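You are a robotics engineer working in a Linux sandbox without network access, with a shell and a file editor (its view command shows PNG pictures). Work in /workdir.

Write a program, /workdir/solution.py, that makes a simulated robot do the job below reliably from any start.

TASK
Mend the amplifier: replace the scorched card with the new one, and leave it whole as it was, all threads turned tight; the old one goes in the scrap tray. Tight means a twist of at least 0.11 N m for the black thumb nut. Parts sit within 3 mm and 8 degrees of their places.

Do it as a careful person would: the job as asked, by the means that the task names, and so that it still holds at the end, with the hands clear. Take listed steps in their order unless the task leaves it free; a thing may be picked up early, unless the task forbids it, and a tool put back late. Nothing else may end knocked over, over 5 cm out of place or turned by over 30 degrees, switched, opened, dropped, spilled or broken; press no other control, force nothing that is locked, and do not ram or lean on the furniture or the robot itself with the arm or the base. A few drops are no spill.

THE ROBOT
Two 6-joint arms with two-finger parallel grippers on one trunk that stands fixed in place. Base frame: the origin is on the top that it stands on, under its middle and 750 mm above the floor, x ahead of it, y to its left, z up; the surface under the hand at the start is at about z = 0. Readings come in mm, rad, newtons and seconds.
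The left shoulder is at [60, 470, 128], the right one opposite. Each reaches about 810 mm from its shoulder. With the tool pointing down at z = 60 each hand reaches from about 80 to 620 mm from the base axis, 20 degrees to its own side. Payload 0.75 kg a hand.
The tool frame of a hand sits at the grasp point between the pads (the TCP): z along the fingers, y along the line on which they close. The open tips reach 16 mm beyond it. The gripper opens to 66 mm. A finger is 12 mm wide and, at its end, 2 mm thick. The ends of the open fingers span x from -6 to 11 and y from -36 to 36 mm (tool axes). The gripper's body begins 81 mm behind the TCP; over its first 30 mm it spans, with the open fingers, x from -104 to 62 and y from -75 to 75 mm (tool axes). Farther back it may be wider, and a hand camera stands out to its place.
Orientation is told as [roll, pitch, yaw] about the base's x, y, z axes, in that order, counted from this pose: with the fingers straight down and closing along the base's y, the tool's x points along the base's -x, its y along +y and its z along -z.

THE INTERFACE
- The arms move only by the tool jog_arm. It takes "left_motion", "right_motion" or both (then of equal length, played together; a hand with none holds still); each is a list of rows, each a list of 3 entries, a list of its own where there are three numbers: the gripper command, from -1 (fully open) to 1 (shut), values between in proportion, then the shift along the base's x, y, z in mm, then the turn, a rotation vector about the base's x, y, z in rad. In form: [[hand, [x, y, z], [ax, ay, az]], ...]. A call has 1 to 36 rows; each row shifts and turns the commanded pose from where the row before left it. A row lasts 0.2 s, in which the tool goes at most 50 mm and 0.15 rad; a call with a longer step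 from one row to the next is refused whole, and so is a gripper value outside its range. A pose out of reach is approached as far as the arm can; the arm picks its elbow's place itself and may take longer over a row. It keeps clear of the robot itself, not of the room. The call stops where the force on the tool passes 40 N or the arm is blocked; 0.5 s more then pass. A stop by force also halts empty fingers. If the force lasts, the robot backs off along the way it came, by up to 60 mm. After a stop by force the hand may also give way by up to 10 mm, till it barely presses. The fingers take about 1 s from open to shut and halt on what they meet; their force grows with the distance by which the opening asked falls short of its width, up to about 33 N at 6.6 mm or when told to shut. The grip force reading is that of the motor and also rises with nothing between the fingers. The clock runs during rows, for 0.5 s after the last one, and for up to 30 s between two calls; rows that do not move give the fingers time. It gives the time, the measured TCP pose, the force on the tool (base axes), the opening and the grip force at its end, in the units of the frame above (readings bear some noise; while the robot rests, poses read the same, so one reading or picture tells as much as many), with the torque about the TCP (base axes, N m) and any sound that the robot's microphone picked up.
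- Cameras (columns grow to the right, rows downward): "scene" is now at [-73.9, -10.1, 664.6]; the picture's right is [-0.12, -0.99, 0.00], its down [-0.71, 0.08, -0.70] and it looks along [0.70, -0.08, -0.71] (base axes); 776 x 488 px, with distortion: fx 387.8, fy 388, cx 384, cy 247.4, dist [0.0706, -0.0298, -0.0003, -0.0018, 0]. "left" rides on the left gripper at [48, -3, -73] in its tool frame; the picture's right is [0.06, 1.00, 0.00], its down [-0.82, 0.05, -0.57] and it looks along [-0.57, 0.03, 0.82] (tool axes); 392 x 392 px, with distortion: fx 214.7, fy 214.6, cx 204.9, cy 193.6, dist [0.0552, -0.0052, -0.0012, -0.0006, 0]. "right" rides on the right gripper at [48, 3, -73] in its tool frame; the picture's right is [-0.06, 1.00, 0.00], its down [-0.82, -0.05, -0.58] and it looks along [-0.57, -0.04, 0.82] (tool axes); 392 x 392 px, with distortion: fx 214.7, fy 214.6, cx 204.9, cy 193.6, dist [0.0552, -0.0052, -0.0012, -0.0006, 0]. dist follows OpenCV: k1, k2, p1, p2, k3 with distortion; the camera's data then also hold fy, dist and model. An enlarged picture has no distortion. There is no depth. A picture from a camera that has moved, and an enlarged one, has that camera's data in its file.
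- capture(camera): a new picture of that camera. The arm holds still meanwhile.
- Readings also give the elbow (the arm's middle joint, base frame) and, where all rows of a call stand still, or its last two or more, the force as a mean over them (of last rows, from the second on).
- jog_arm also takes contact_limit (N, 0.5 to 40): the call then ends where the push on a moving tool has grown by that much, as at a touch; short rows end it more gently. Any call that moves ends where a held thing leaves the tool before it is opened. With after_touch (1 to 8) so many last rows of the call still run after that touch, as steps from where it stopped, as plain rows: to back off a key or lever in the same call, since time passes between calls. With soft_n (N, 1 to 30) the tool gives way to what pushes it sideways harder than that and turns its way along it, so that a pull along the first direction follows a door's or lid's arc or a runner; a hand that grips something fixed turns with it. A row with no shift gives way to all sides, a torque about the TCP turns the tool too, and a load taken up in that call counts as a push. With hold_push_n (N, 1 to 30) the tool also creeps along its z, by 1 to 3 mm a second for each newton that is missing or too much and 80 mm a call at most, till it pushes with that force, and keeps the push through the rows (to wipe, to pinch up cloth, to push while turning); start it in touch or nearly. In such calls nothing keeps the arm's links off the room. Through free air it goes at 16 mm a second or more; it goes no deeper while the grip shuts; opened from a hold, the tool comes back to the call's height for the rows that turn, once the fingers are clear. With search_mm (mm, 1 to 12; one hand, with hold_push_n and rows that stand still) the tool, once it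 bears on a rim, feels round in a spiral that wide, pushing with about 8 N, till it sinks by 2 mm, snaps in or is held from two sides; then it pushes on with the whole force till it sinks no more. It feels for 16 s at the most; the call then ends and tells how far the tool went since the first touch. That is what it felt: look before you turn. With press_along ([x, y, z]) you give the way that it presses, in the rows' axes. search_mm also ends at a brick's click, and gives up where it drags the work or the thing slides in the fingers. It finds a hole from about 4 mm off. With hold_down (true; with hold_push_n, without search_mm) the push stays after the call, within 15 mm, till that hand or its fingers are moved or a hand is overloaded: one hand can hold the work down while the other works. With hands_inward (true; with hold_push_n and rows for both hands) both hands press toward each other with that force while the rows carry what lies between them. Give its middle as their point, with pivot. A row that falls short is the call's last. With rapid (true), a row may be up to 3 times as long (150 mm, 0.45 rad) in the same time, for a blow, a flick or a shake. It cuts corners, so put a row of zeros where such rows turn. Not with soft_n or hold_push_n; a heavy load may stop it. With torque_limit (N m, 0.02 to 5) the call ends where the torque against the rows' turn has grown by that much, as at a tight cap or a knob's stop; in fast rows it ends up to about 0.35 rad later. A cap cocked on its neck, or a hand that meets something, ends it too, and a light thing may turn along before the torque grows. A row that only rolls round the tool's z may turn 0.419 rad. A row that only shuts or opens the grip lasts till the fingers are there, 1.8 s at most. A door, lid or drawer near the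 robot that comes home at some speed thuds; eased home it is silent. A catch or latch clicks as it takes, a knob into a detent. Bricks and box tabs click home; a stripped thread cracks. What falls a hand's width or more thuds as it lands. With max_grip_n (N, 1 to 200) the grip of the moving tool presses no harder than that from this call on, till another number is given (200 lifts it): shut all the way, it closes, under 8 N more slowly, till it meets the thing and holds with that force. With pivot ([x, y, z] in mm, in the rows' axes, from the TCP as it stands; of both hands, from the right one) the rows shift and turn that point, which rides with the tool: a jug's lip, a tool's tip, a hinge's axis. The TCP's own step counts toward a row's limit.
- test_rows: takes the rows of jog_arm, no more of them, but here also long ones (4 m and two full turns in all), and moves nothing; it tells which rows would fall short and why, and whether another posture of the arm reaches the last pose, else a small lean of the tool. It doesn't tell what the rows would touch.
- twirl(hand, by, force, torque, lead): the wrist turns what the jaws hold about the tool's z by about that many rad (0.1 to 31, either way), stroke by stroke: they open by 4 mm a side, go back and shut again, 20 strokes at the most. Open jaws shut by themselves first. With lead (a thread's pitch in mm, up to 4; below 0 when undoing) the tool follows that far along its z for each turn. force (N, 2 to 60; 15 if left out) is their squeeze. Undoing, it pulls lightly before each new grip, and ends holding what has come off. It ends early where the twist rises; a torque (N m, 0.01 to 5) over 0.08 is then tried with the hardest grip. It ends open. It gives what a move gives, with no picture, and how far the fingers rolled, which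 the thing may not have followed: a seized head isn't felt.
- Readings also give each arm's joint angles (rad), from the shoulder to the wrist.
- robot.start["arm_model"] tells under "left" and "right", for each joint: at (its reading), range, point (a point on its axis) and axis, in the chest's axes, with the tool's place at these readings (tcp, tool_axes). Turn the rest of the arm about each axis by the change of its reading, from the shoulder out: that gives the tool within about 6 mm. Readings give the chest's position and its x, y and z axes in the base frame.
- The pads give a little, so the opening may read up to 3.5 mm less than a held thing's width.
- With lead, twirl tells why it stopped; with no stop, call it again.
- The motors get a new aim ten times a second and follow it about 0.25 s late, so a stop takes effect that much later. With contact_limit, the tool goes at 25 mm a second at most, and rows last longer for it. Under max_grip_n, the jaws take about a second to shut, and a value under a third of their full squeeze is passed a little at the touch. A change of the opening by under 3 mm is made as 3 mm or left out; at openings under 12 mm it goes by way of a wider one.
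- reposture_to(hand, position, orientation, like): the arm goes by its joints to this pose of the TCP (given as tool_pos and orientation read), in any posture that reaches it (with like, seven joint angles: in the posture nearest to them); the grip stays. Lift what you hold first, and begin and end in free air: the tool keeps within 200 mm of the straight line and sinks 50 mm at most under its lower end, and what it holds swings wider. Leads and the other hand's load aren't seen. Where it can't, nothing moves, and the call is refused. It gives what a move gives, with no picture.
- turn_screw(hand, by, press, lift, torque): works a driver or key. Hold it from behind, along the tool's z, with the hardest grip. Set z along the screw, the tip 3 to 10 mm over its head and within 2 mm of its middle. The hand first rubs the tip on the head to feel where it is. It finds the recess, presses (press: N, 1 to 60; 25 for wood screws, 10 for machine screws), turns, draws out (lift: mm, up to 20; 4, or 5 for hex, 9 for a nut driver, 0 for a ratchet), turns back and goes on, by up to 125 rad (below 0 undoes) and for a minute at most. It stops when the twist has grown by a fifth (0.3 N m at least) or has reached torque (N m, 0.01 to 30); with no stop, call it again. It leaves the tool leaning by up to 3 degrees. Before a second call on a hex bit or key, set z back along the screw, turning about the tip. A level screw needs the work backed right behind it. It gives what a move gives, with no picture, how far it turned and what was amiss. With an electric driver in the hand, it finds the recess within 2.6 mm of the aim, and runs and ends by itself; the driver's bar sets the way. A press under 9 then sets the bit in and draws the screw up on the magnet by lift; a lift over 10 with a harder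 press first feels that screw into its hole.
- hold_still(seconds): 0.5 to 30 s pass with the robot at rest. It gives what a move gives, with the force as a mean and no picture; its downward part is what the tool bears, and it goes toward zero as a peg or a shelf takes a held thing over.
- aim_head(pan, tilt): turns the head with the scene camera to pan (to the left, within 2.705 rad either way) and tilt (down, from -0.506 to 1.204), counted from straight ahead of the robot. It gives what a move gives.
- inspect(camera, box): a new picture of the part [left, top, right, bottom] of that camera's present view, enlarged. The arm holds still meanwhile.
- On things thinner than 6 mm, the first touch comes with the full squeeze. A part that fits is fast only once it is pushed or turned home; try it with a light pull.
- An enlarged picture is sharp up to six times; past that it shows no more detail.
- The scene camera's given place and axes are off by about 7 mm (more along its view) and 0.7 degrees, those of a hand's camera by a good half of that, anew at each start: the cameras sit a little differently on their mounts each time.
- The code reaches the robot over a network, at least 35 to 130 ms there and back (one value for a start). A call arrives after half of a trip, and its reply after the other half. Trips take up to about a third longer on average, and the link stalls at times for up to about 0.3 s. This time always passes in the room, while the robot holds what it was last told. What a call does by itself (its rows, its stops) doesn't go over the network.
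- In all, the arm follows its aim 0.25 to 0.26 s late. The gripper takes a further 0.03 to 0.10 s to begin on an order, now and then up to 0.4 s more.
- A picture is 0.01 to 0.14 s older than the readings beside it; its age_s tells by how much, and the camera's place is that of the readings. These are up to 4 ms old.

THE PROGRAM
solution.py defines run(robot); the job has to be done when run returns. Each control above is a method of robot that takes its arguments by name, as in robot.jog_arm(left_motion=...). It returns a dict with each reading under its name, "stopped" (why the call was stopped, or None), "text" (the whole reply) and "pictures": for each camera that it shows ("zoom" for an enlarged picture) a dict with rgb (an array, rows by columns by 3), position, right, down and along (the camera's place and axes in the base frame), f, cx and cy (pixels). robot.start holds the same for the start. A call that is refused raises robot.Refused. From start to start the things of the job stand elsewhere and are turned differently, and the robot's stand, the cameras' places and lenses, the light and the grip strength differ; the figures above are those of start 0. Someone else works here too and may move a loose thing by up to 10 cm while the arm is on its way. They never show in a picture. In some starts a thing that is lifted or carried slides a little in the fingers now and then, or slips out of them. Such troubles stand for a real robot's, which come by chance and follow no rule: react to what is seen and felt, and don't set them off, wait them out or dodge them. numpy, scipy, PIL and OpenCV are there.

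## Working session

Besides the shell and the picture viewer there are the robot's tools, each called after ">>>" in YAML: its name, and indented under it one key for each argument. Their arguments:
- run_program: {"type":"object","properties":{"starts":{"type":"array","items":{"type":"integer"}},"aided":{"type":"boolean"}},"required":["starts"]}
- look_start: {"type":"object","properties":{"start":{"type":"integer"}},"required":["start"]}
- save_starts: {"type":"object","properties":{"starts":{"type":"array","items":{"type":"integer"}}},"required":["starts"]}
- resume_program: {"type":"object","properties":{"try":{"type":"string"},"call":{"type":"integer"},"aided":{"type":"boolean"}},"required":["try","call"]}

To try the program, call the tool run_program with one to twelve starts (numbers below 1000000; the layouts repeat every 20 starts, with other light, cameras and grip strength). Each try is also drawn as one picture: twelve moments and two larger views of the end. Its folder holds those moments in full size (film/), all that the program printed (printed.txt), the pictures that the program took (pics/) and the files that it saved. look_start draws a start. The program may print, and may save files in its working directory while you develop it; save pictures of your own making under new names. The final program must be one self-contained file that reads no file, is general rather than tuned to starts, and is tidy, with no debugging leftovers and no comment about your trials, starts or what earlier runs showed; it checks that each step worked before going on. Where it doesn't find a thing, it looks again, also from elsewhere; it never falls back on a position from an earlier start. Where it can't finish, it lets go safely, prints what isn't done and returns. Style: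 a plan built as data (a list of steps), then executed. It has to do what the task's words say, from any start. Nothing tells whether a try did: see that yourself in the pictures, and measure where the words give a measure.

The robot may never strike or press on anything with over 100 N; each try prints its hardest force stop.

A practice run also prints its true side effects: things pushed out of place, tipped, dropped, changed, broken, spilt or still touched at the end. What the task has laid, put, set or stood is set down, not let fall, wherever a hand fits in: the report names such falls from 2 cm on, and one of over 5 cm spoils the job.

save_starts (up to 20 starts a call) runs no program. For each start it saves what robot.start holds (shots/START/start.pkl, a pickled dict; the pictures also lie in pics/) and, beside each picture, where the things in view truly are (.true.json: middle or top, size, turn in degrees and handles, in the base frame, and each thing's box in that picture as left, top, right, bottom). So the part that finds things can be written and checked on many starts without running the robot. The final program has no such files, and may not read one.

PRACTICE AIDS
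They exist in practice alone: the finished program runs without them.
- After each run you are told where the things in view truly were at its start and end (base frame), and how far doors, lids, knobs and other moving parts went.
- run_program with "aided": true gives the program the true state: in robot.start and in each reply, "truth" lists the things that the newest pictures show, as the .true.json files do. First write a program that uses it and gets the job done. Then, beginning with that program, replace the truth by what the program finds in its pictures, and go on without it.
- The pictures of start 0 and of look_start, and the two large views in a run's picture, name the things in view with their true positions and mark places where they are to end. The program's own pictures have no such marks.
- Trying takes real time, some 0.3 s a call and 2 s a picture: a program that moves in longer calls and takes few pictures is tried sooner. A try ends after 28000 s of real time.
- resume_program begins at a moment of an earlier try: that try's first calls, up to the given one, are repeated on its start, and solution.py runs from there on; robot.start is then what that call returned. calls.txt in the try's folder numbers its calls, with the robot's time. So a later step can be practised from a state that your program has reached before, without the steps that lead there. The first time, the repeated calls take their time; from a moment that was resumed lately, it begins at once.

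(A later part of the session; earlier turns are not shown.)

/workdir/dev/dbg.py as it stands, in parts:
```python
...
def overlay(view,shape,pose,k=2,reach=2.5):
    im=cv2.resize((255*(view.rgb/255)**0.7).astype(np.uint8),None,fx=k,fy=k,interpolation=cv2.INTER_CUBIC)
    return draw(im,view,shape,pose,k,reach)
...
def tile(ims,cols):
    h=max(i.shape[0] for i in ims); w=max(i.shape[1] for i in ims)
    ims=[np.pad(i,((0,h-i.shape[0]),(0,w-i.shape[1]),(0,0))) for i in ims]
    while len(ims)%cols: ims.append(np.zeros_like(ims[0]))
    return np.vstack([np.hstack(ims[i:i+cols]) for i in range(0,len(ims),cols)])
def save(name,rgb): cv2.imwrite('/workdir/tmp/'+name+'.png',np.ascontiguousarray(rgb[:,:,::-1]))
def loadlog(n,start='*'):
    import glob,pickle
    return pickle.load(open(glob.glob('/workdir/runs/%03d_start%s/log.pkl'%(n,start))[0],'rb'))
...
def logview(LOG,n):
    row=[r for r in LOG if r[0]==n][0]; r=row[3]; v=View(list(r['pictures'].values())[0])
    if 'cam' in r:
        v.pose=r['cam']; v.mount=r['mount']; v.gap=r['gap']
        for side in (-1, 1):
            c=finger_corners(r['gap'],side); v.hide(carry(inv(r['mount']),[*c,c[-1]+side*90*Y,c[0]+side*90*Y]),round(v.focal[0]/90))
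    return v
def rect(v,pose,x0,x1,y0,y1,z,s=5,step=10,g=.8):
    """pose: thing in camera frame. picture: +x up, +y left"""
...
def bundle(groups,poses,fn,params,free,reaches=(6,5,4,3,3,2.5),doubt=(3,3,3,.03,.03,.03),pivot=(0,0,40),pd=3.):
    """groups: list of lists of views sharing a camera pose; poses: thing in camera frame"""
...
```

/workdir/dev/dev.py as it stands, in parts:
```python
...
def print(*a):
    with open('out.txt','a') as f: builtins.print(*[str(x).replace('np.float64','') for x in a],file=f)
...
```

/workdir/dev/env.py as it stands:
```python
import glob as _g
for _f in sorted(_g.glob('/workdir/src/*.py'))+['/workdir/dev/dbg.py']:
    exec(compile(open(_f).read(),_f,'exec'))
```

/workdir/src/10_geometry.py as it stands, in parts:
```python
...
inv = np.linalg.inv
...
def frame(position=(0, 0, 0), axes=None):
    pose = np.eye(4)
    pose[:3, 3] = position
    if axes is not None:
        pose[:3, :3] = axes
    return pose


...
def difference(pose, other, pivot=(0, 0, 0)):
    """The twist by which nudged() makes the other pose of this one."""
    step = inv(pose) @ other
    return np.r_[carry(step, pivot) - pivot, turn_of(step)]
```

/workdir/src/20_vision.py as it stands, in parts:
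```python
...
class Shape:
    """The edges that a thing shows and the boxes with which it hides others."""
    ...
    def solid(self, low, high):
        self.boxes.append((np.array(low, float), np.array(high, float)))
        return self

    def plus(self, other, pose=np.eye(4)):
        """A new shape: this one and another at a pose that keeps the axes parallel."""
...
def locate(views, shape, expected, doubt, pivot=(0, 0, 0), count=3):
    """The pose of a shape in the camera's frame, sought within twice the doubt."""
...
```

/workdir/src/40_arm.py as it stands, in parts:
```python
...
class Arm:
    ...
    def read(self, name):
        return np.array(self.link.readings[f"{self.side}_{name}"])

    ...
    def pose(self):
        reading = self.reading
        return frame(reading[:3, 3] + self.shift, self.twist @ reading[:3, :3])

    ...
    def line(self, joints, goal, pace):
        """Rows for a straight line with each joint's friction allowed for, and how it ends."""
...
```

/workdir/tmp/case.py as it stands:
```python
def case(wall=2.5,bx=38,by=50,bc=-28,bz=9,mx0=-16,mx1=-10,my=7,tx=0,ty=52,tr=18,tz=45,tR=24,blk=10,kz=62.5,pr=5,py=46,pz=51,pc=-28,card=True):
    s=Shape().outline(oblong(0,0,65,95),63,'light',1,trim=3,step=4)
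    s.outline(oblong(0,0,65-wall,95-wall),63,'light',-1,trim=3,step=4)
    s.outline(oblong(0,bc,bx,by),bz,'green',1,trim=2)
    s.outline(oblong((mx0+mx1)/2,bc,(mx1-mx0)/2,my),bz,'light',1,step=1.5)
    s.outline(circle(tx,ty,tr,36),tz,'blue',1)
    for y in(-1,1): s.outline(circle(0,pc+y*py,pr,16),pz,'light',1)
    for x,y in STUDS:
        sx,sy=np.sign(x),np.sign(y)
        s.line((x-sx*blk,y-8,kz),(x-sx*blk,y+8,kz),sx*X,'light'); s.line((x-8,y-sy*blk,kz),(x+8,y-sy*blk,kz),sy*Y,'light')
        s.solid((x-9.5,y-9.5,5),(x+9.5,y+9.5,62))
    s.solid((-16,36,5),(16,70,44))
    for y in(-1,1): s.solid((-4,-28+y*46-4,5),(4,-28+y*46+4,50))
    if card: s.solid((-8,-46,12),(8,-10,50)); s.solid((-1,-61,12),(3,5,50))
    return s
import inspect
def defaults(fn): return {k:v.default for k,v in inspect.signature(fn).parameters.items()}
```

View /workdir/tmp/a.png

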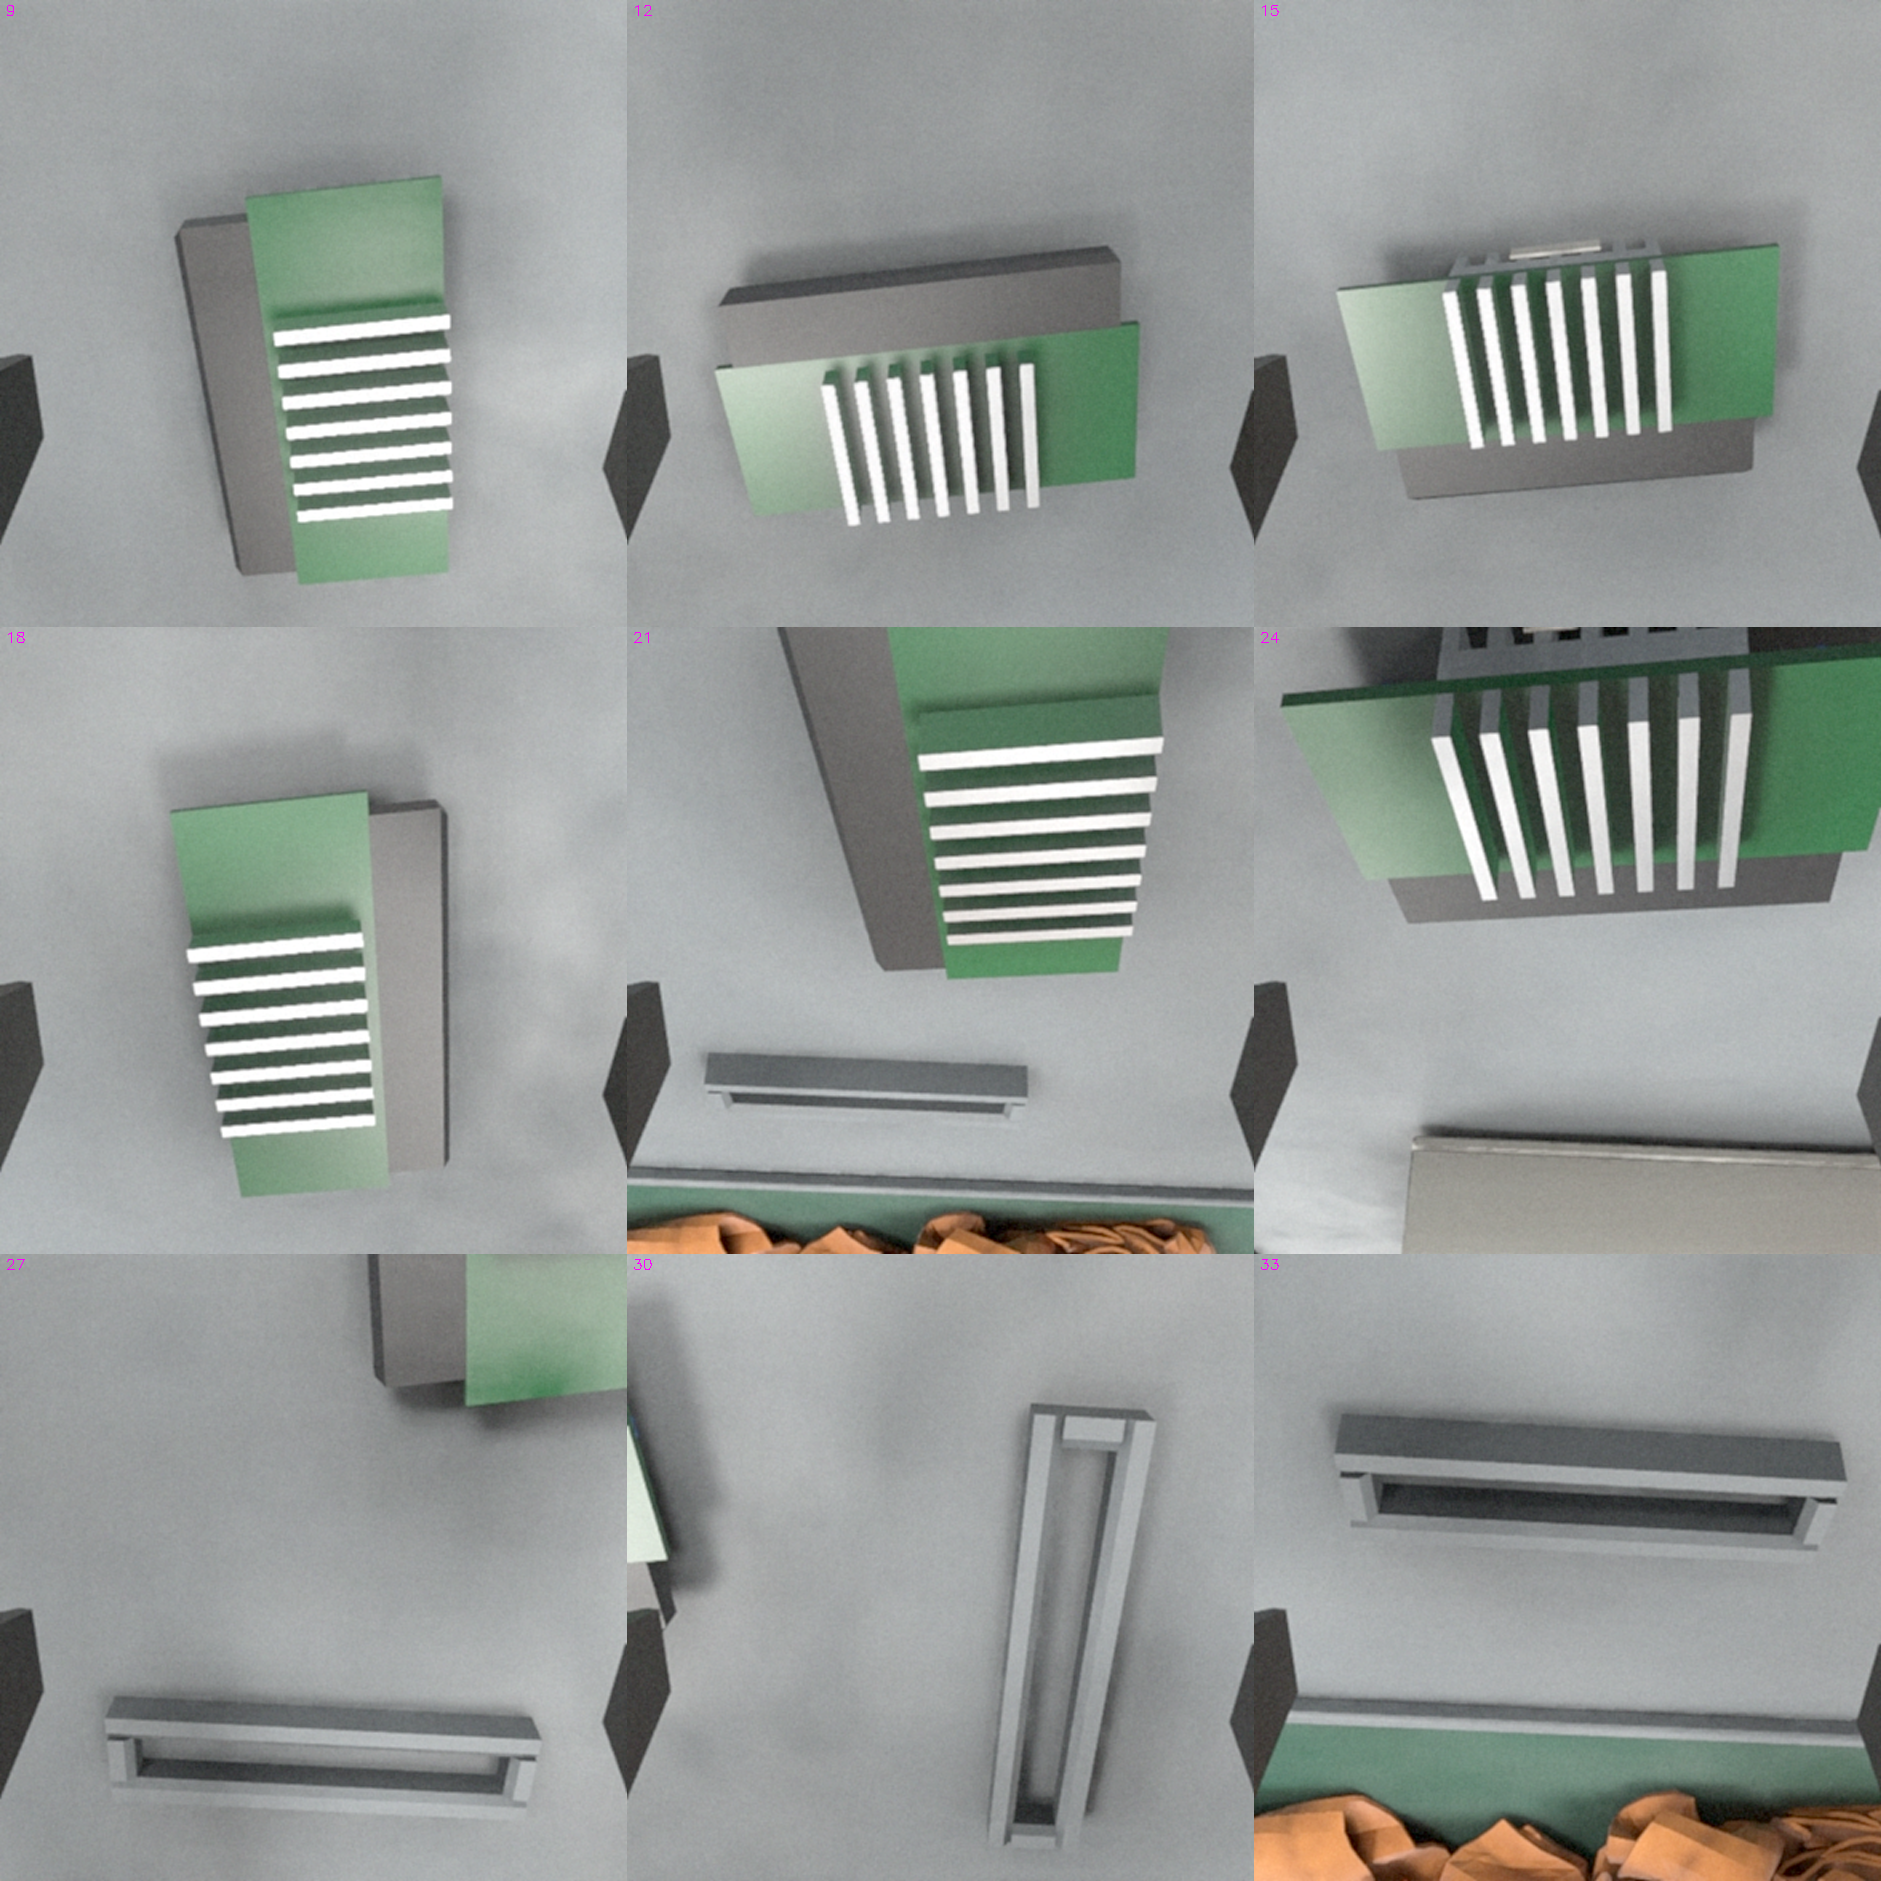

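```bash
cd /workdir
cat > tmp/card.py <<'EOF'
def card(xb=3,L=33,z0=12,z1=38,p=4.6,t=.9,f0=14,f1=38,xf=9,pl=31,px=3,pz=0,yc=0):
    s=Shape()
    s.line((xb,-L,z0),(xb,L,z0),Z,'green',X,2); s.line((xb,-L,z1),(xb,-17,z1),-Z,'green',X,2); s.line((xb,17,z1),(xb,L,z1),-Z,'green',X,2)
    for y in(-1,1):
        s.line((xb,y*L,z0),(xb,y*L,z1),-y*Y,'green',X,2)
        s.line((px,y*pl,pz+1.5),(px,y*pl,z0-1),y*Y,'light',X,2)
    s.line((px,-pl+2,pz),(px,pl-2,pz),-Z,'light',X+Z*.7,2)
    for k in range(-3,4):
        for y in(-1,1): s.line((xf,yc+k*p+y*t,f0),(xf,yc+k*p+y*t,f1),-y*Y,'light',X,4,2)
        s.line((xf,yc+k*p-.5,f0),(xf,yc+k*p+.5,f0),Z,'light',X); s.line((xf,yc+k*p-.5,f1),(xf,yc+k*p+.5,f1),-Z,'light',X)
    s.solid((xb,-14,f0+.3),(xf-.6,14,f1-.3))
    return s
def lying(c,yaw):
    zc=np.array([np.cos(yaw-np.pi/2),np.sin(yaw-np.pi/2),0]); return frame(np.array(c)-19*zc,np.c_[Z,np.cross(zc,Z),zc])
EOF
cat > tmp/t.py <<'EOF'
exec(open('/workdir/dev/env.py').read()); exec(open('tmp/case.py').read()); exec(open('tmp/card.py').read())
st,LOG=loadlog(15,5)
C=lying((315,237,14),np.radians(-171))
G=[[logview(LOG,n),logview(LOG,n+1)] for n in (8,11,14,17,20,23)]
P=defaults(card)
poses=[]
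for g in G:
    v=g[1]; e=inv(v.pose)@C
    # search in the lying frame
    Lf=frame(C[:3,3],np.c_[C[:3,2],-C[:3,1],Z]); sh=Shape().plus(card(),inv(Lf)@C)
    f=locate(g,sh,inv(v.pose)@Lf,(3,3,2,.02,.02,.04),(19,0,3)); poses.append(f.pose@inv(Lf)@C); print(round(f.share,2),difference(e,poses[-1],(3,0,19)))
P,poses=bundle(G,poses,card,P,'xb z0 z1 p t f0 f1 pl px pz yc'.split(),(8,6,4,3,3,2.5),pivot=(3,0,19))
P,poses=bundle(G,poses,card,P,'xb z0 z1 p t f0 f1 pl px pz yc'.split(),(3,3,2.5,2),pivot=(3,0,19))
for g,p in zip(G,poses): print(difference(inv(g[0].pose)@C,p,(3,0,19)))
save('a',tile([overlay(g[1],card(**P),p,1.6) for g,p in zip(G,poses)],3))
EOF
python3 tmp/t.py
```

```text
0.39 [ 0.7   0.34  0.65  0.01  0.01 -0.02]
0.45 [ 4.18  0.18 -1.97  0.02  0.02  0.02]
0.42 [0.65 0.85 0.74 0.   0.02 0.  ]
0.39 [ 1.9   1.37 -0.07  0.03 -0.01  0.08]
0.48 [ 1.8  -5.59  1.08  0.   -0.02 -0.04]
0.4 [6.32 3.92 8.82 0.   0.06 0.04]
share 0.72 xb=2.42(0.07)  z0=10.87(0.91)  z1=37.95(0.91)  p=4.96(0.01)  t=1.06(0.01)  f0=12.87(0.91)  f1=37.95(0.91)  pl=30.57(0.06)  px=0.59(0.11)  pz=-0.47(0.91)  yc=-0.02(0.04)
share 0.67 xb=2.54(0.07)  z0=10.88(0.91)  z1=37.93(0.91)  p=4.97(0.01)  t=1.06(0.01)  f0=12.85(0.91)  f1=37.95(0.91)  pl=30.53(0.06)  px=0.58(0.12)  pz=-0.47(0.91)  yc=-0.02(0.04)
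[ 1.2   0.33  0.69  0.01  0.01 -0.02]
[ 1.27  0.71  0.09  0.01  0.02 -0.02]
[ 1.3   0.79  0.64  0.   -0.01 -0.01]
[ 0.4   1.19  0.31  0.01  0.01 -0.01]
[-1.5  -1.99  1.62 -0.   -0.02 -0.01]
[ 1.69  3.59  3.26  0.   -0.01  0.01]
```

View /workdir/tmp/a.png

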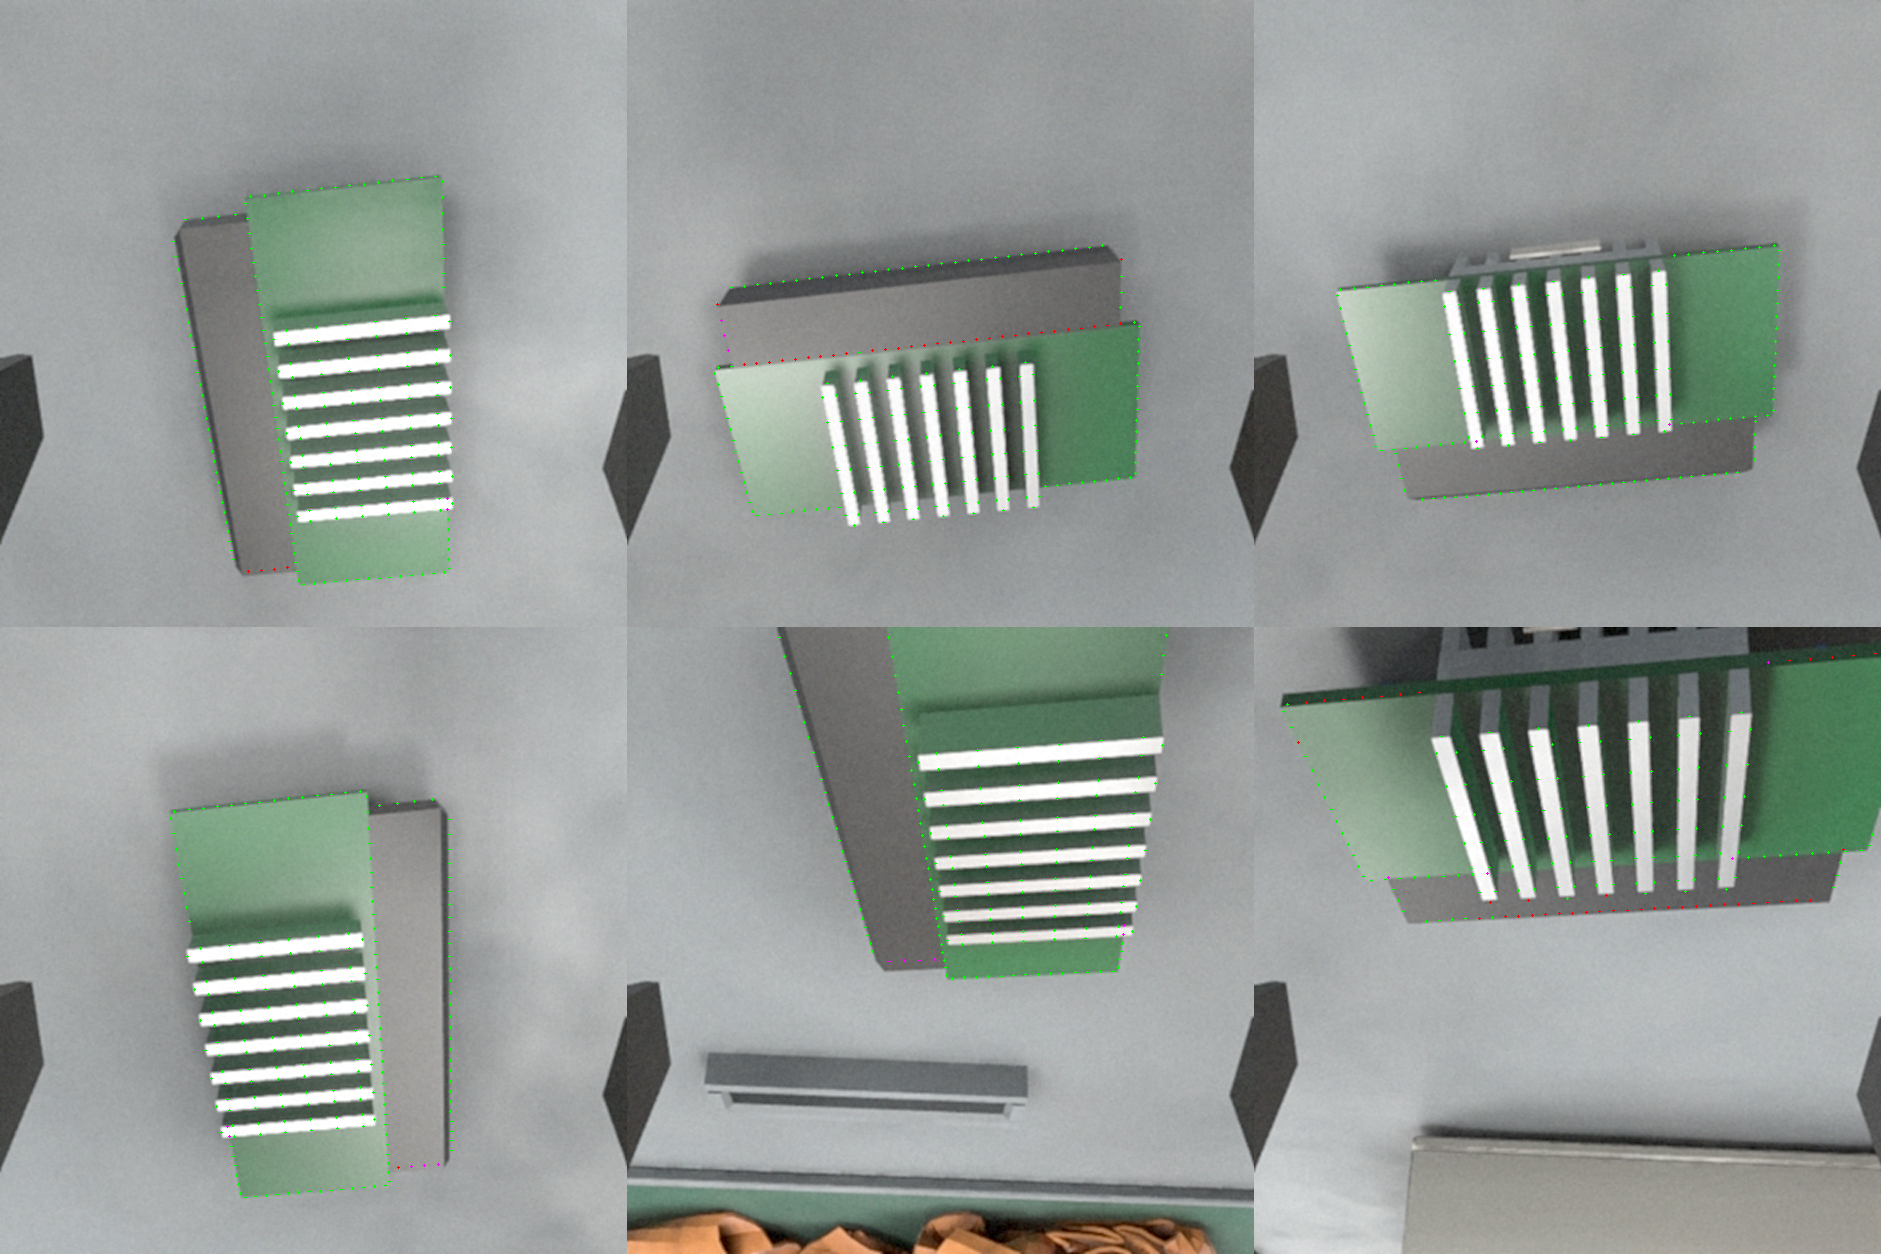

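```bash
cd /workdir
cat > tmp/t.py <<'EOF'
exec(open('/workdir/dev/env.py').read())
st,LOG=loadlog(15,5)
S=frame((390,220,0)); ims=[]
for n in (27,30,33):
    v=logview(LOG,n); ims.append(rect(v,inv(v.pose)@S,-16,16,-45,45,13,20,5,1.0))
save('a',tile(ims,1))
EOF
python3 tmp/t.py
```

```text
(no output)
```

View /workdir/tmp/a.png

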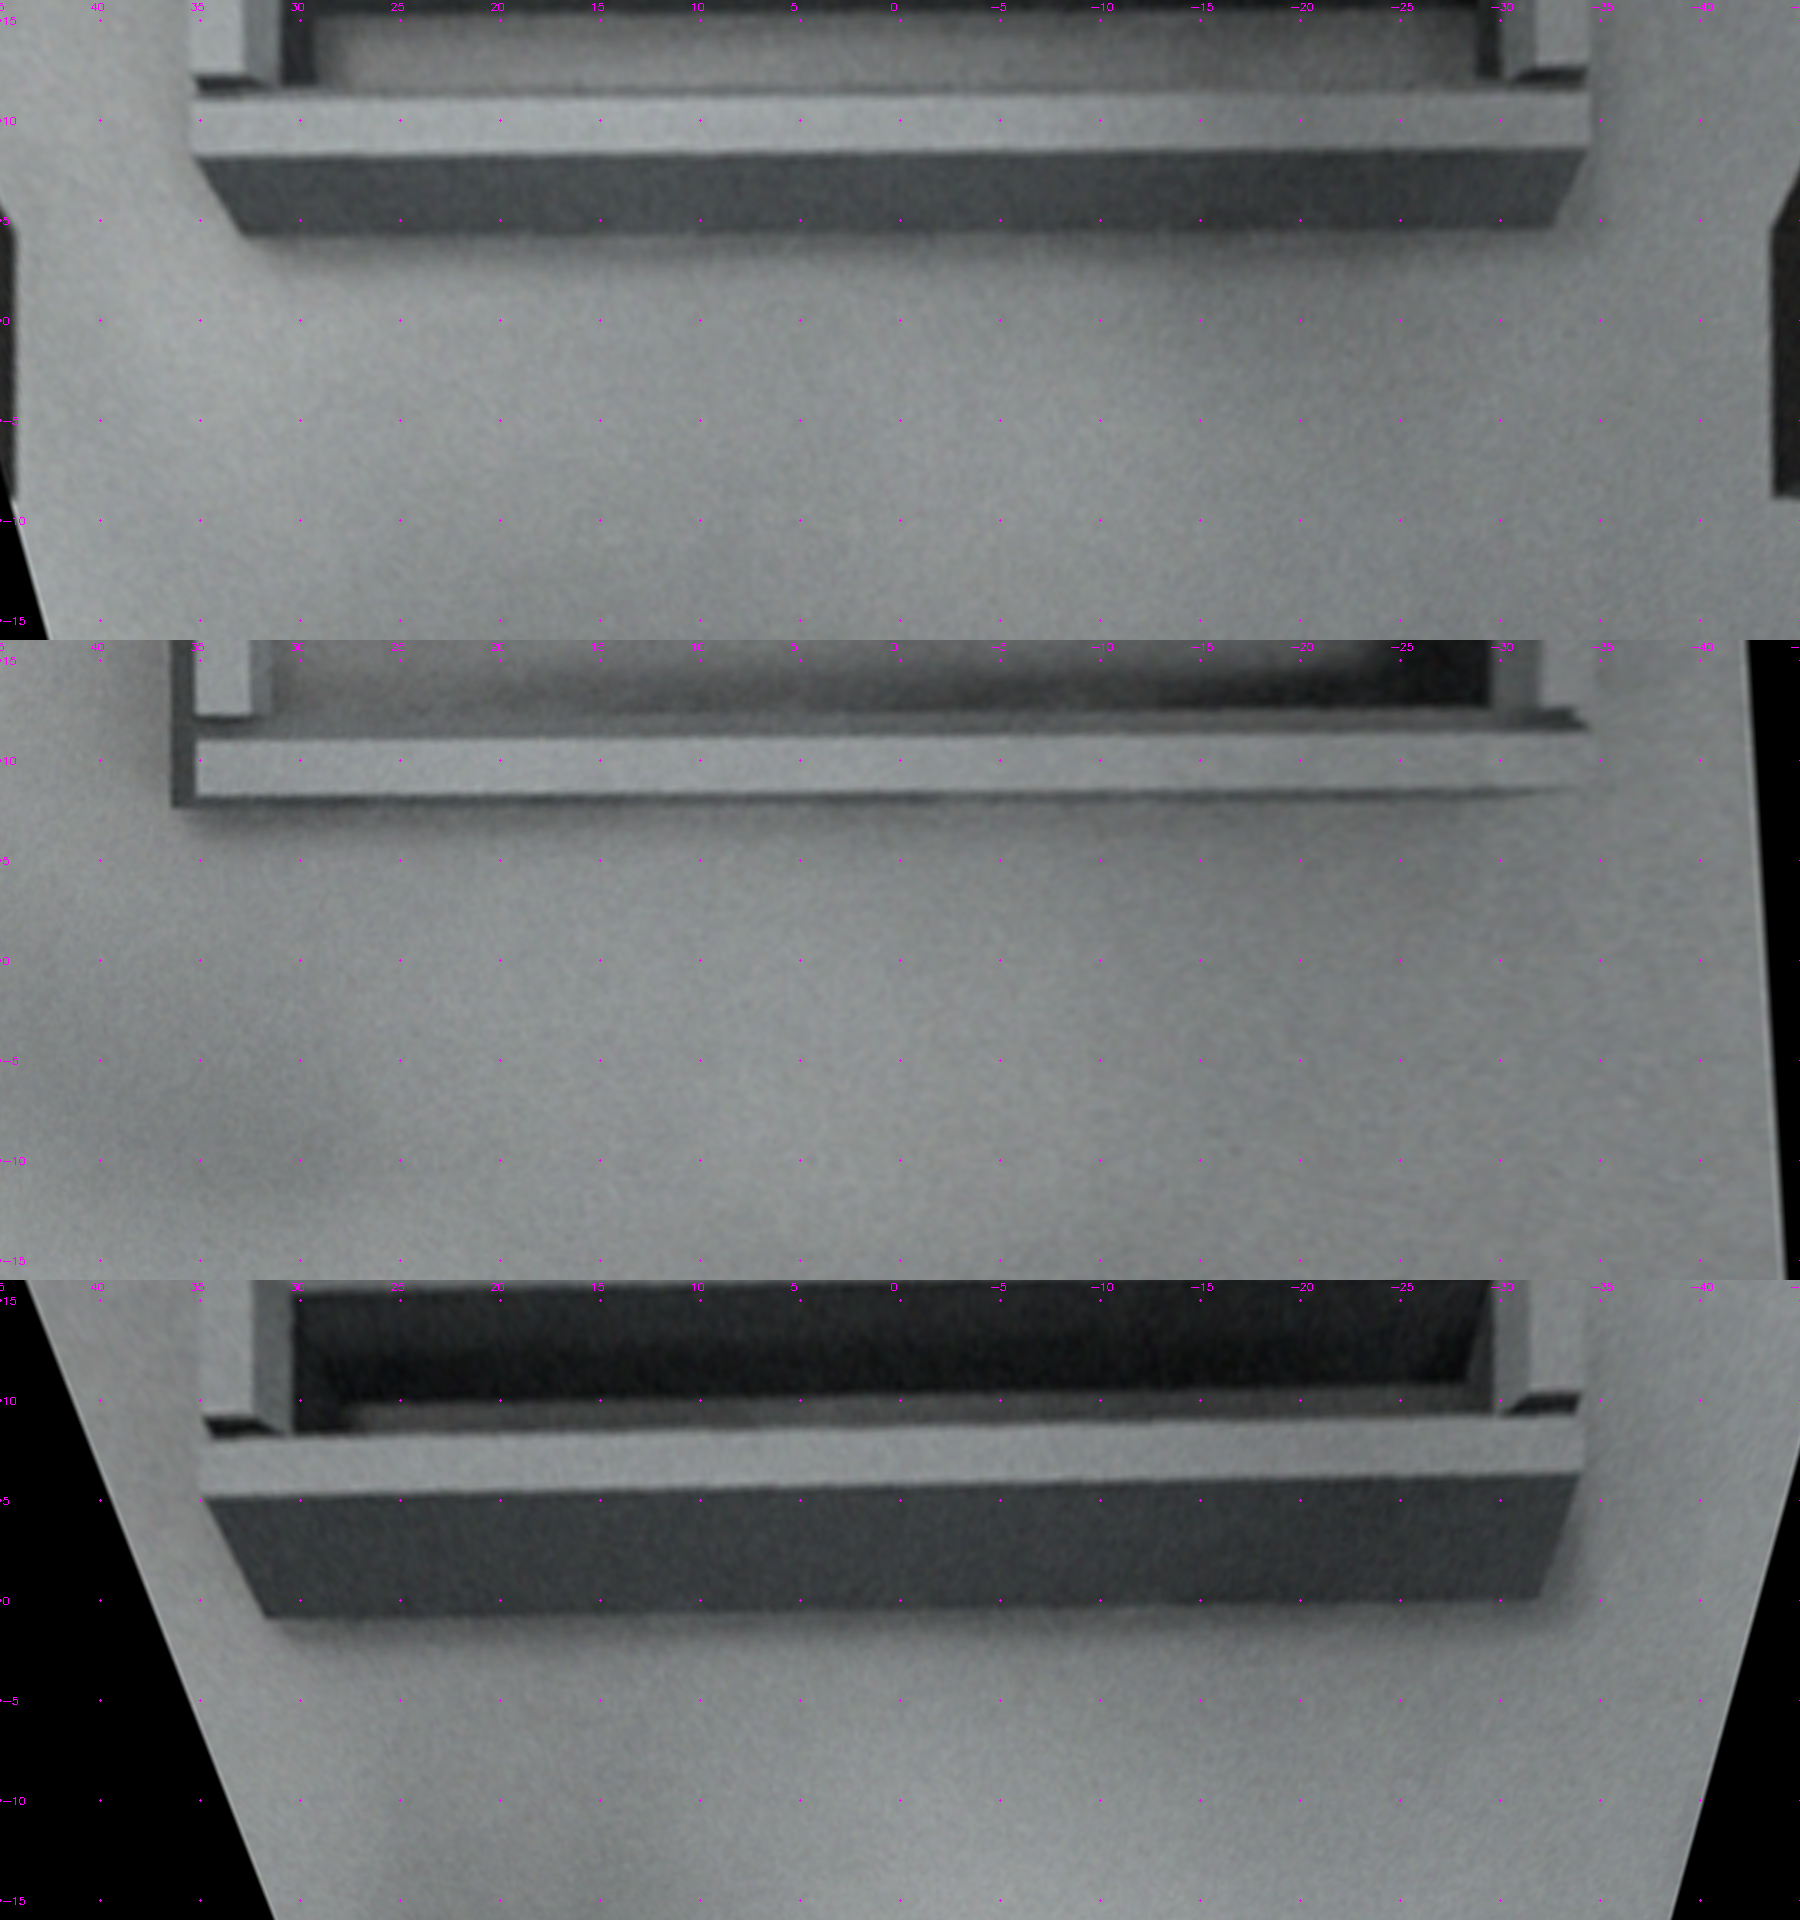

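```bash
cd /workdir; cat > tmp/stand.py <<'EOF'
def stand(ox=7.2,oy=35,h=8,cx=4.3,cy=32.3,ix=2.9,iy=30.7,d=2):
    s=Shape()
    for k in(-1,1):
        s.line((k*ox,-oy,h),(k*ox,oy,h),-k*X,'light',k*X,2)
        s.line((k*ox,-oy,0),(k*ox,oy,0),k*X,'light',k*X,2)
        s.line((-ox,k*oy,h),(ox,k*oy,h),-k*Y,'light',k*Y,1.5)
        s.line((-ox,k*oy,0),(ox,k*oy,0),k*Y,'light',k*Y,1.5)
        s.line((k*cx,-31,h),(k*cx,31,h),k*X,'light',Z,2)
        s.line((-2.5,k*cy,h),(2.5,k*cy,h),k*Y,'light',Z,1)
        s.line((k*ix,-29,h-d),(k*ix,29,h-d),k*X,'light',-k*X,2)
        s.line((-2.5,k*iy,h-d),(2.5,k*iy,h-d),k*Y,'light',-k*Y,1)
        for m in(-1,1): s.line((k*ox,m*oy,.5),(k*ox,m*oy,h),m*Y,'light',k*X,1.2)
        s.solid((min(k*3.4,k*6.8),-34.5,0),(max(k*3.4,k*6.8),34.5,6.6))
    return s
EOF
cat > tmp/t.py <<'EOF'
exec(open('/workdir/dev/env.py').read()); exec(open('tmp/case.py').read()); exec(open('tmp/stand.py').read())
st,LOG=loadlog(15,5)
C=frame((405,220,5))
G=[[logview(LOG,n),logview(LOG,n+1)] for n in (26,29,32,20)]
P=defaults(stand)
poses=[]
for g in G:
    v=g[1]; e=inv(v.pose)@C
    f=locate(g[::-1],stand(),e,(3,3,1.5,.02,.02,.03),(0,0,4)); poses.append(f.pose); print(round(f.share,2),difference(e,poses[-1],(0,0,4)))
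P,poses=bundle(G,poses,stand,P,'ox h cx cy ix iy d'.split(),(5,4,3,3,2.5),pivot=(0,0,4),doubt=(2,2,1.5,.01,.01,.02))
for g,p in zip(G,poses): print(difference(inv(g[0].pose)@C,p,(0,0,4)))
save('a',tile([overlay(g[1],stand(**P),p,2)[150:] for g,p in zip(G,poses)],2))
EOF
python3 tmp/t.py
```

```text
0.55 [ 0.62  0.53  0.03 -0.   -0.02  0.01]
0.59 [ 0.69  0.14 -0.35 -0.01 -0.01  0.  ]
0.53 [-0.94  0.49 -1.29 -0.01  0.    0.01]
0.54 [-2.19  0.55 -0.68 -0.01 -0.04  0.02]
share 0.68 ox=6.89(0.04)  h=7.89(0.06)  cx=4.02(0.03)  cy=32.36(0.06)  ix=4.72(0.07)  iy=30.93(0.07)  d=1.33(0.11)
[ 0.45  0.53 -0.16  0.   -0.01  0.01]
[ 0.34  0.45  0.62  0.01 -0.01  0.01]
[-1.18  0.52 -1.36 -0.01  0.01  0.01]
[-2.15  0.48 -1.06 -0.01 -0.01  0.01]
```

View /workdir/tmp/a.png

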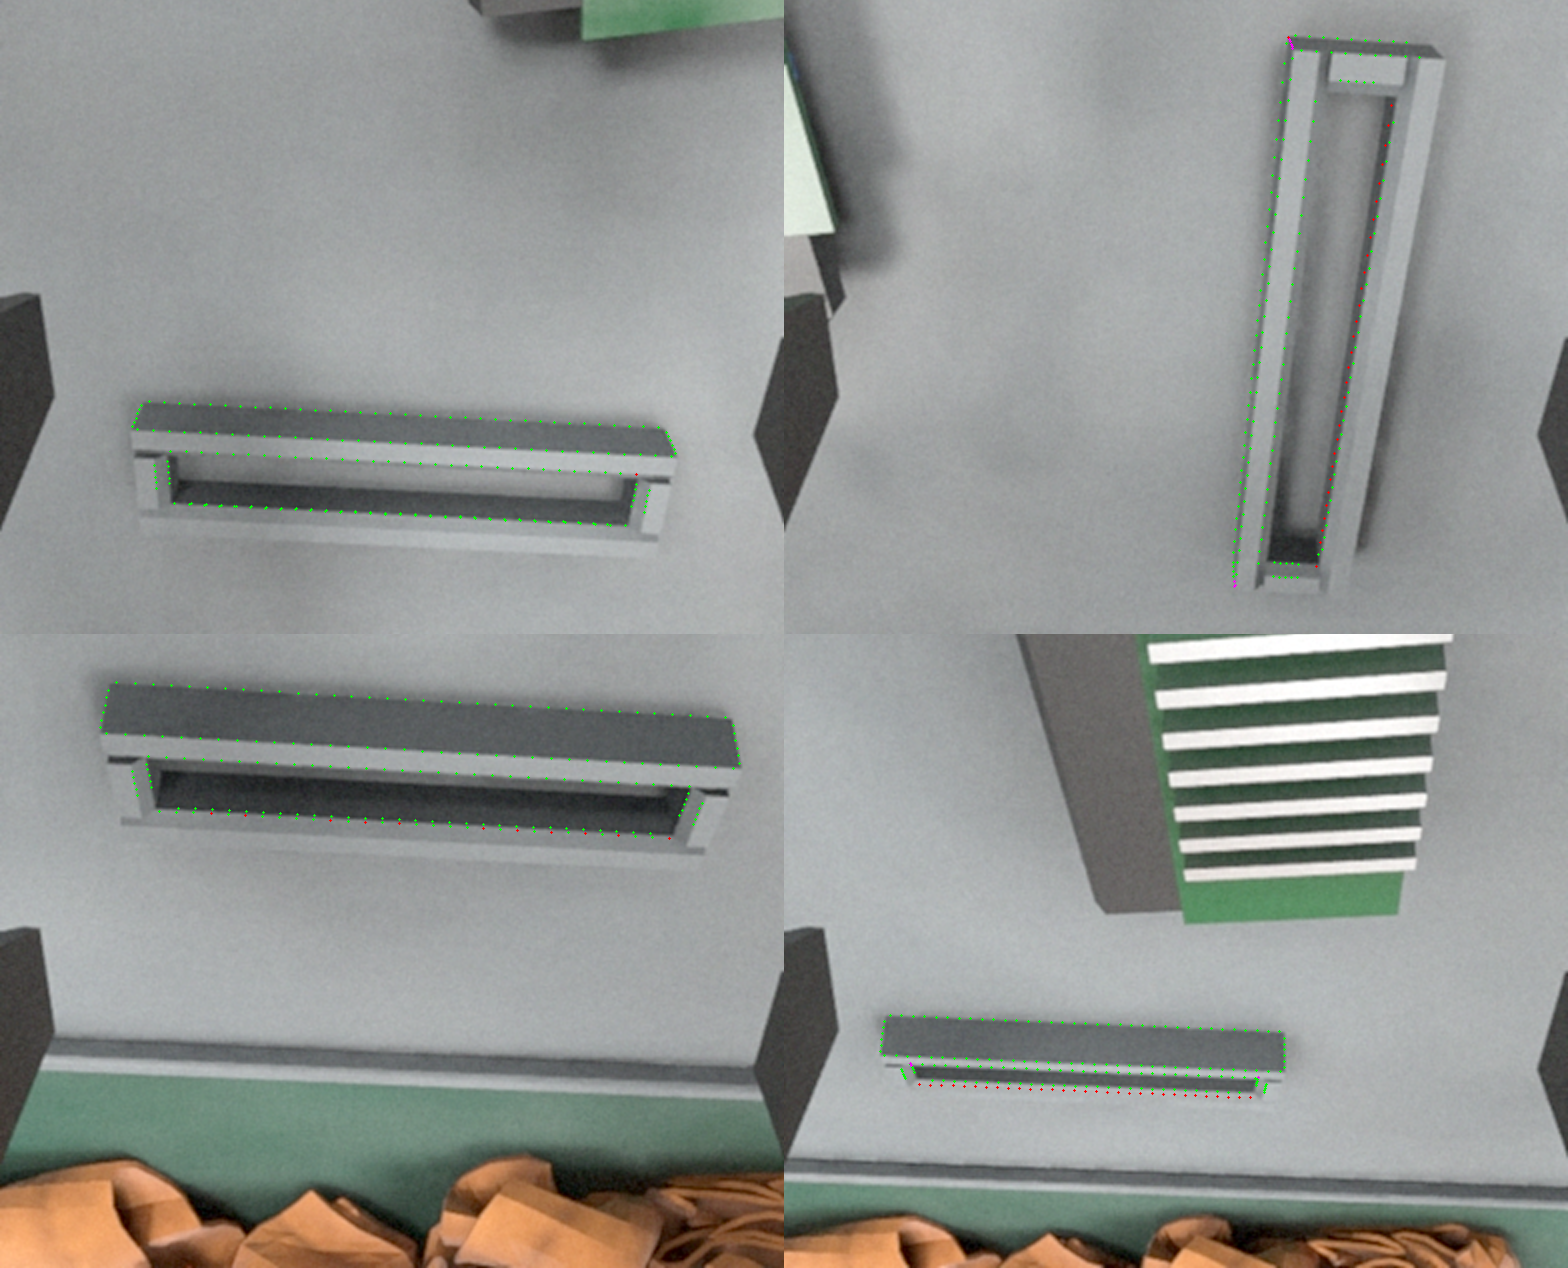

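```bash
cd /workdir; sed -i 's/ox=7.2,oy=35,h=8,cx=4.3,cy=32.3,ix=2.9,iy=30.7,d=2/ox=8,oy=35,h=8,cx=5,cy=32.3,ix=3.6,iy=30.9,d=1.6/; s/min(k\*3.4,k\*6.8)/min(k*4.2,k*7.4)/; s/max(k\*3.4,k\*6.8)/max(k*4.2,k*7.4)/' tmp/stand.py; sed -i 's/C=frame((405,220,5))/C=frame((406,220.5,5))/; s/ox h cx cy ix iy d/ox oy h cx cy ix iy d/' tmp/t.py; python3 tmp/t.py; cat > tmp/t2.py <<'EOF'
exec(open('/workdir/dev/env.py').read())
st,LOG=loadlog(14,5)
P,poses=pickle.load(open('tmp/case.pkl','rb'))
ims=[]
for n,p in zip((187,191,195,199),poses):
    v=logview(LOG,n); ims.append(rect(v,p,-12,12,-68,12,20,11.5,5,.45))
save('b',tile(ims,2))
EOF
python3 tmp/t2.py
```

```text
0.72 [ 0.41  0.05  0.26 -0.   -0.03  0.  ]
0.6 [ 0.42 -0.01  0.64  0.01 -0.01  0.01]
0.77 [-1.17  0.04 -1.07 -0.01 -0.02  0.01]
0.69 [-2.07  0.01 -0.98 -0.02 -0.02  0.01]
share 0.72 ox=7.92(0.06)  oy=34.94(0.19)  h=8.11(0.07)  cx=5.11(0.04)  cy=32.23(0.18)  ix=3.76(0.07)  iy=30.87(0.18)  d=1.66(0.10)
[ 0.29  0.05  0.27 -0.   -0.03  0.  ]
[ 0.35 -0.03  0.39  0.   -0.01  0.01]
[-1.32  0.05 -1.05 -0.01 -0.01  0.01]
[-2.23  0.02 -1.   -0.02 -0.02  0.  ]
```

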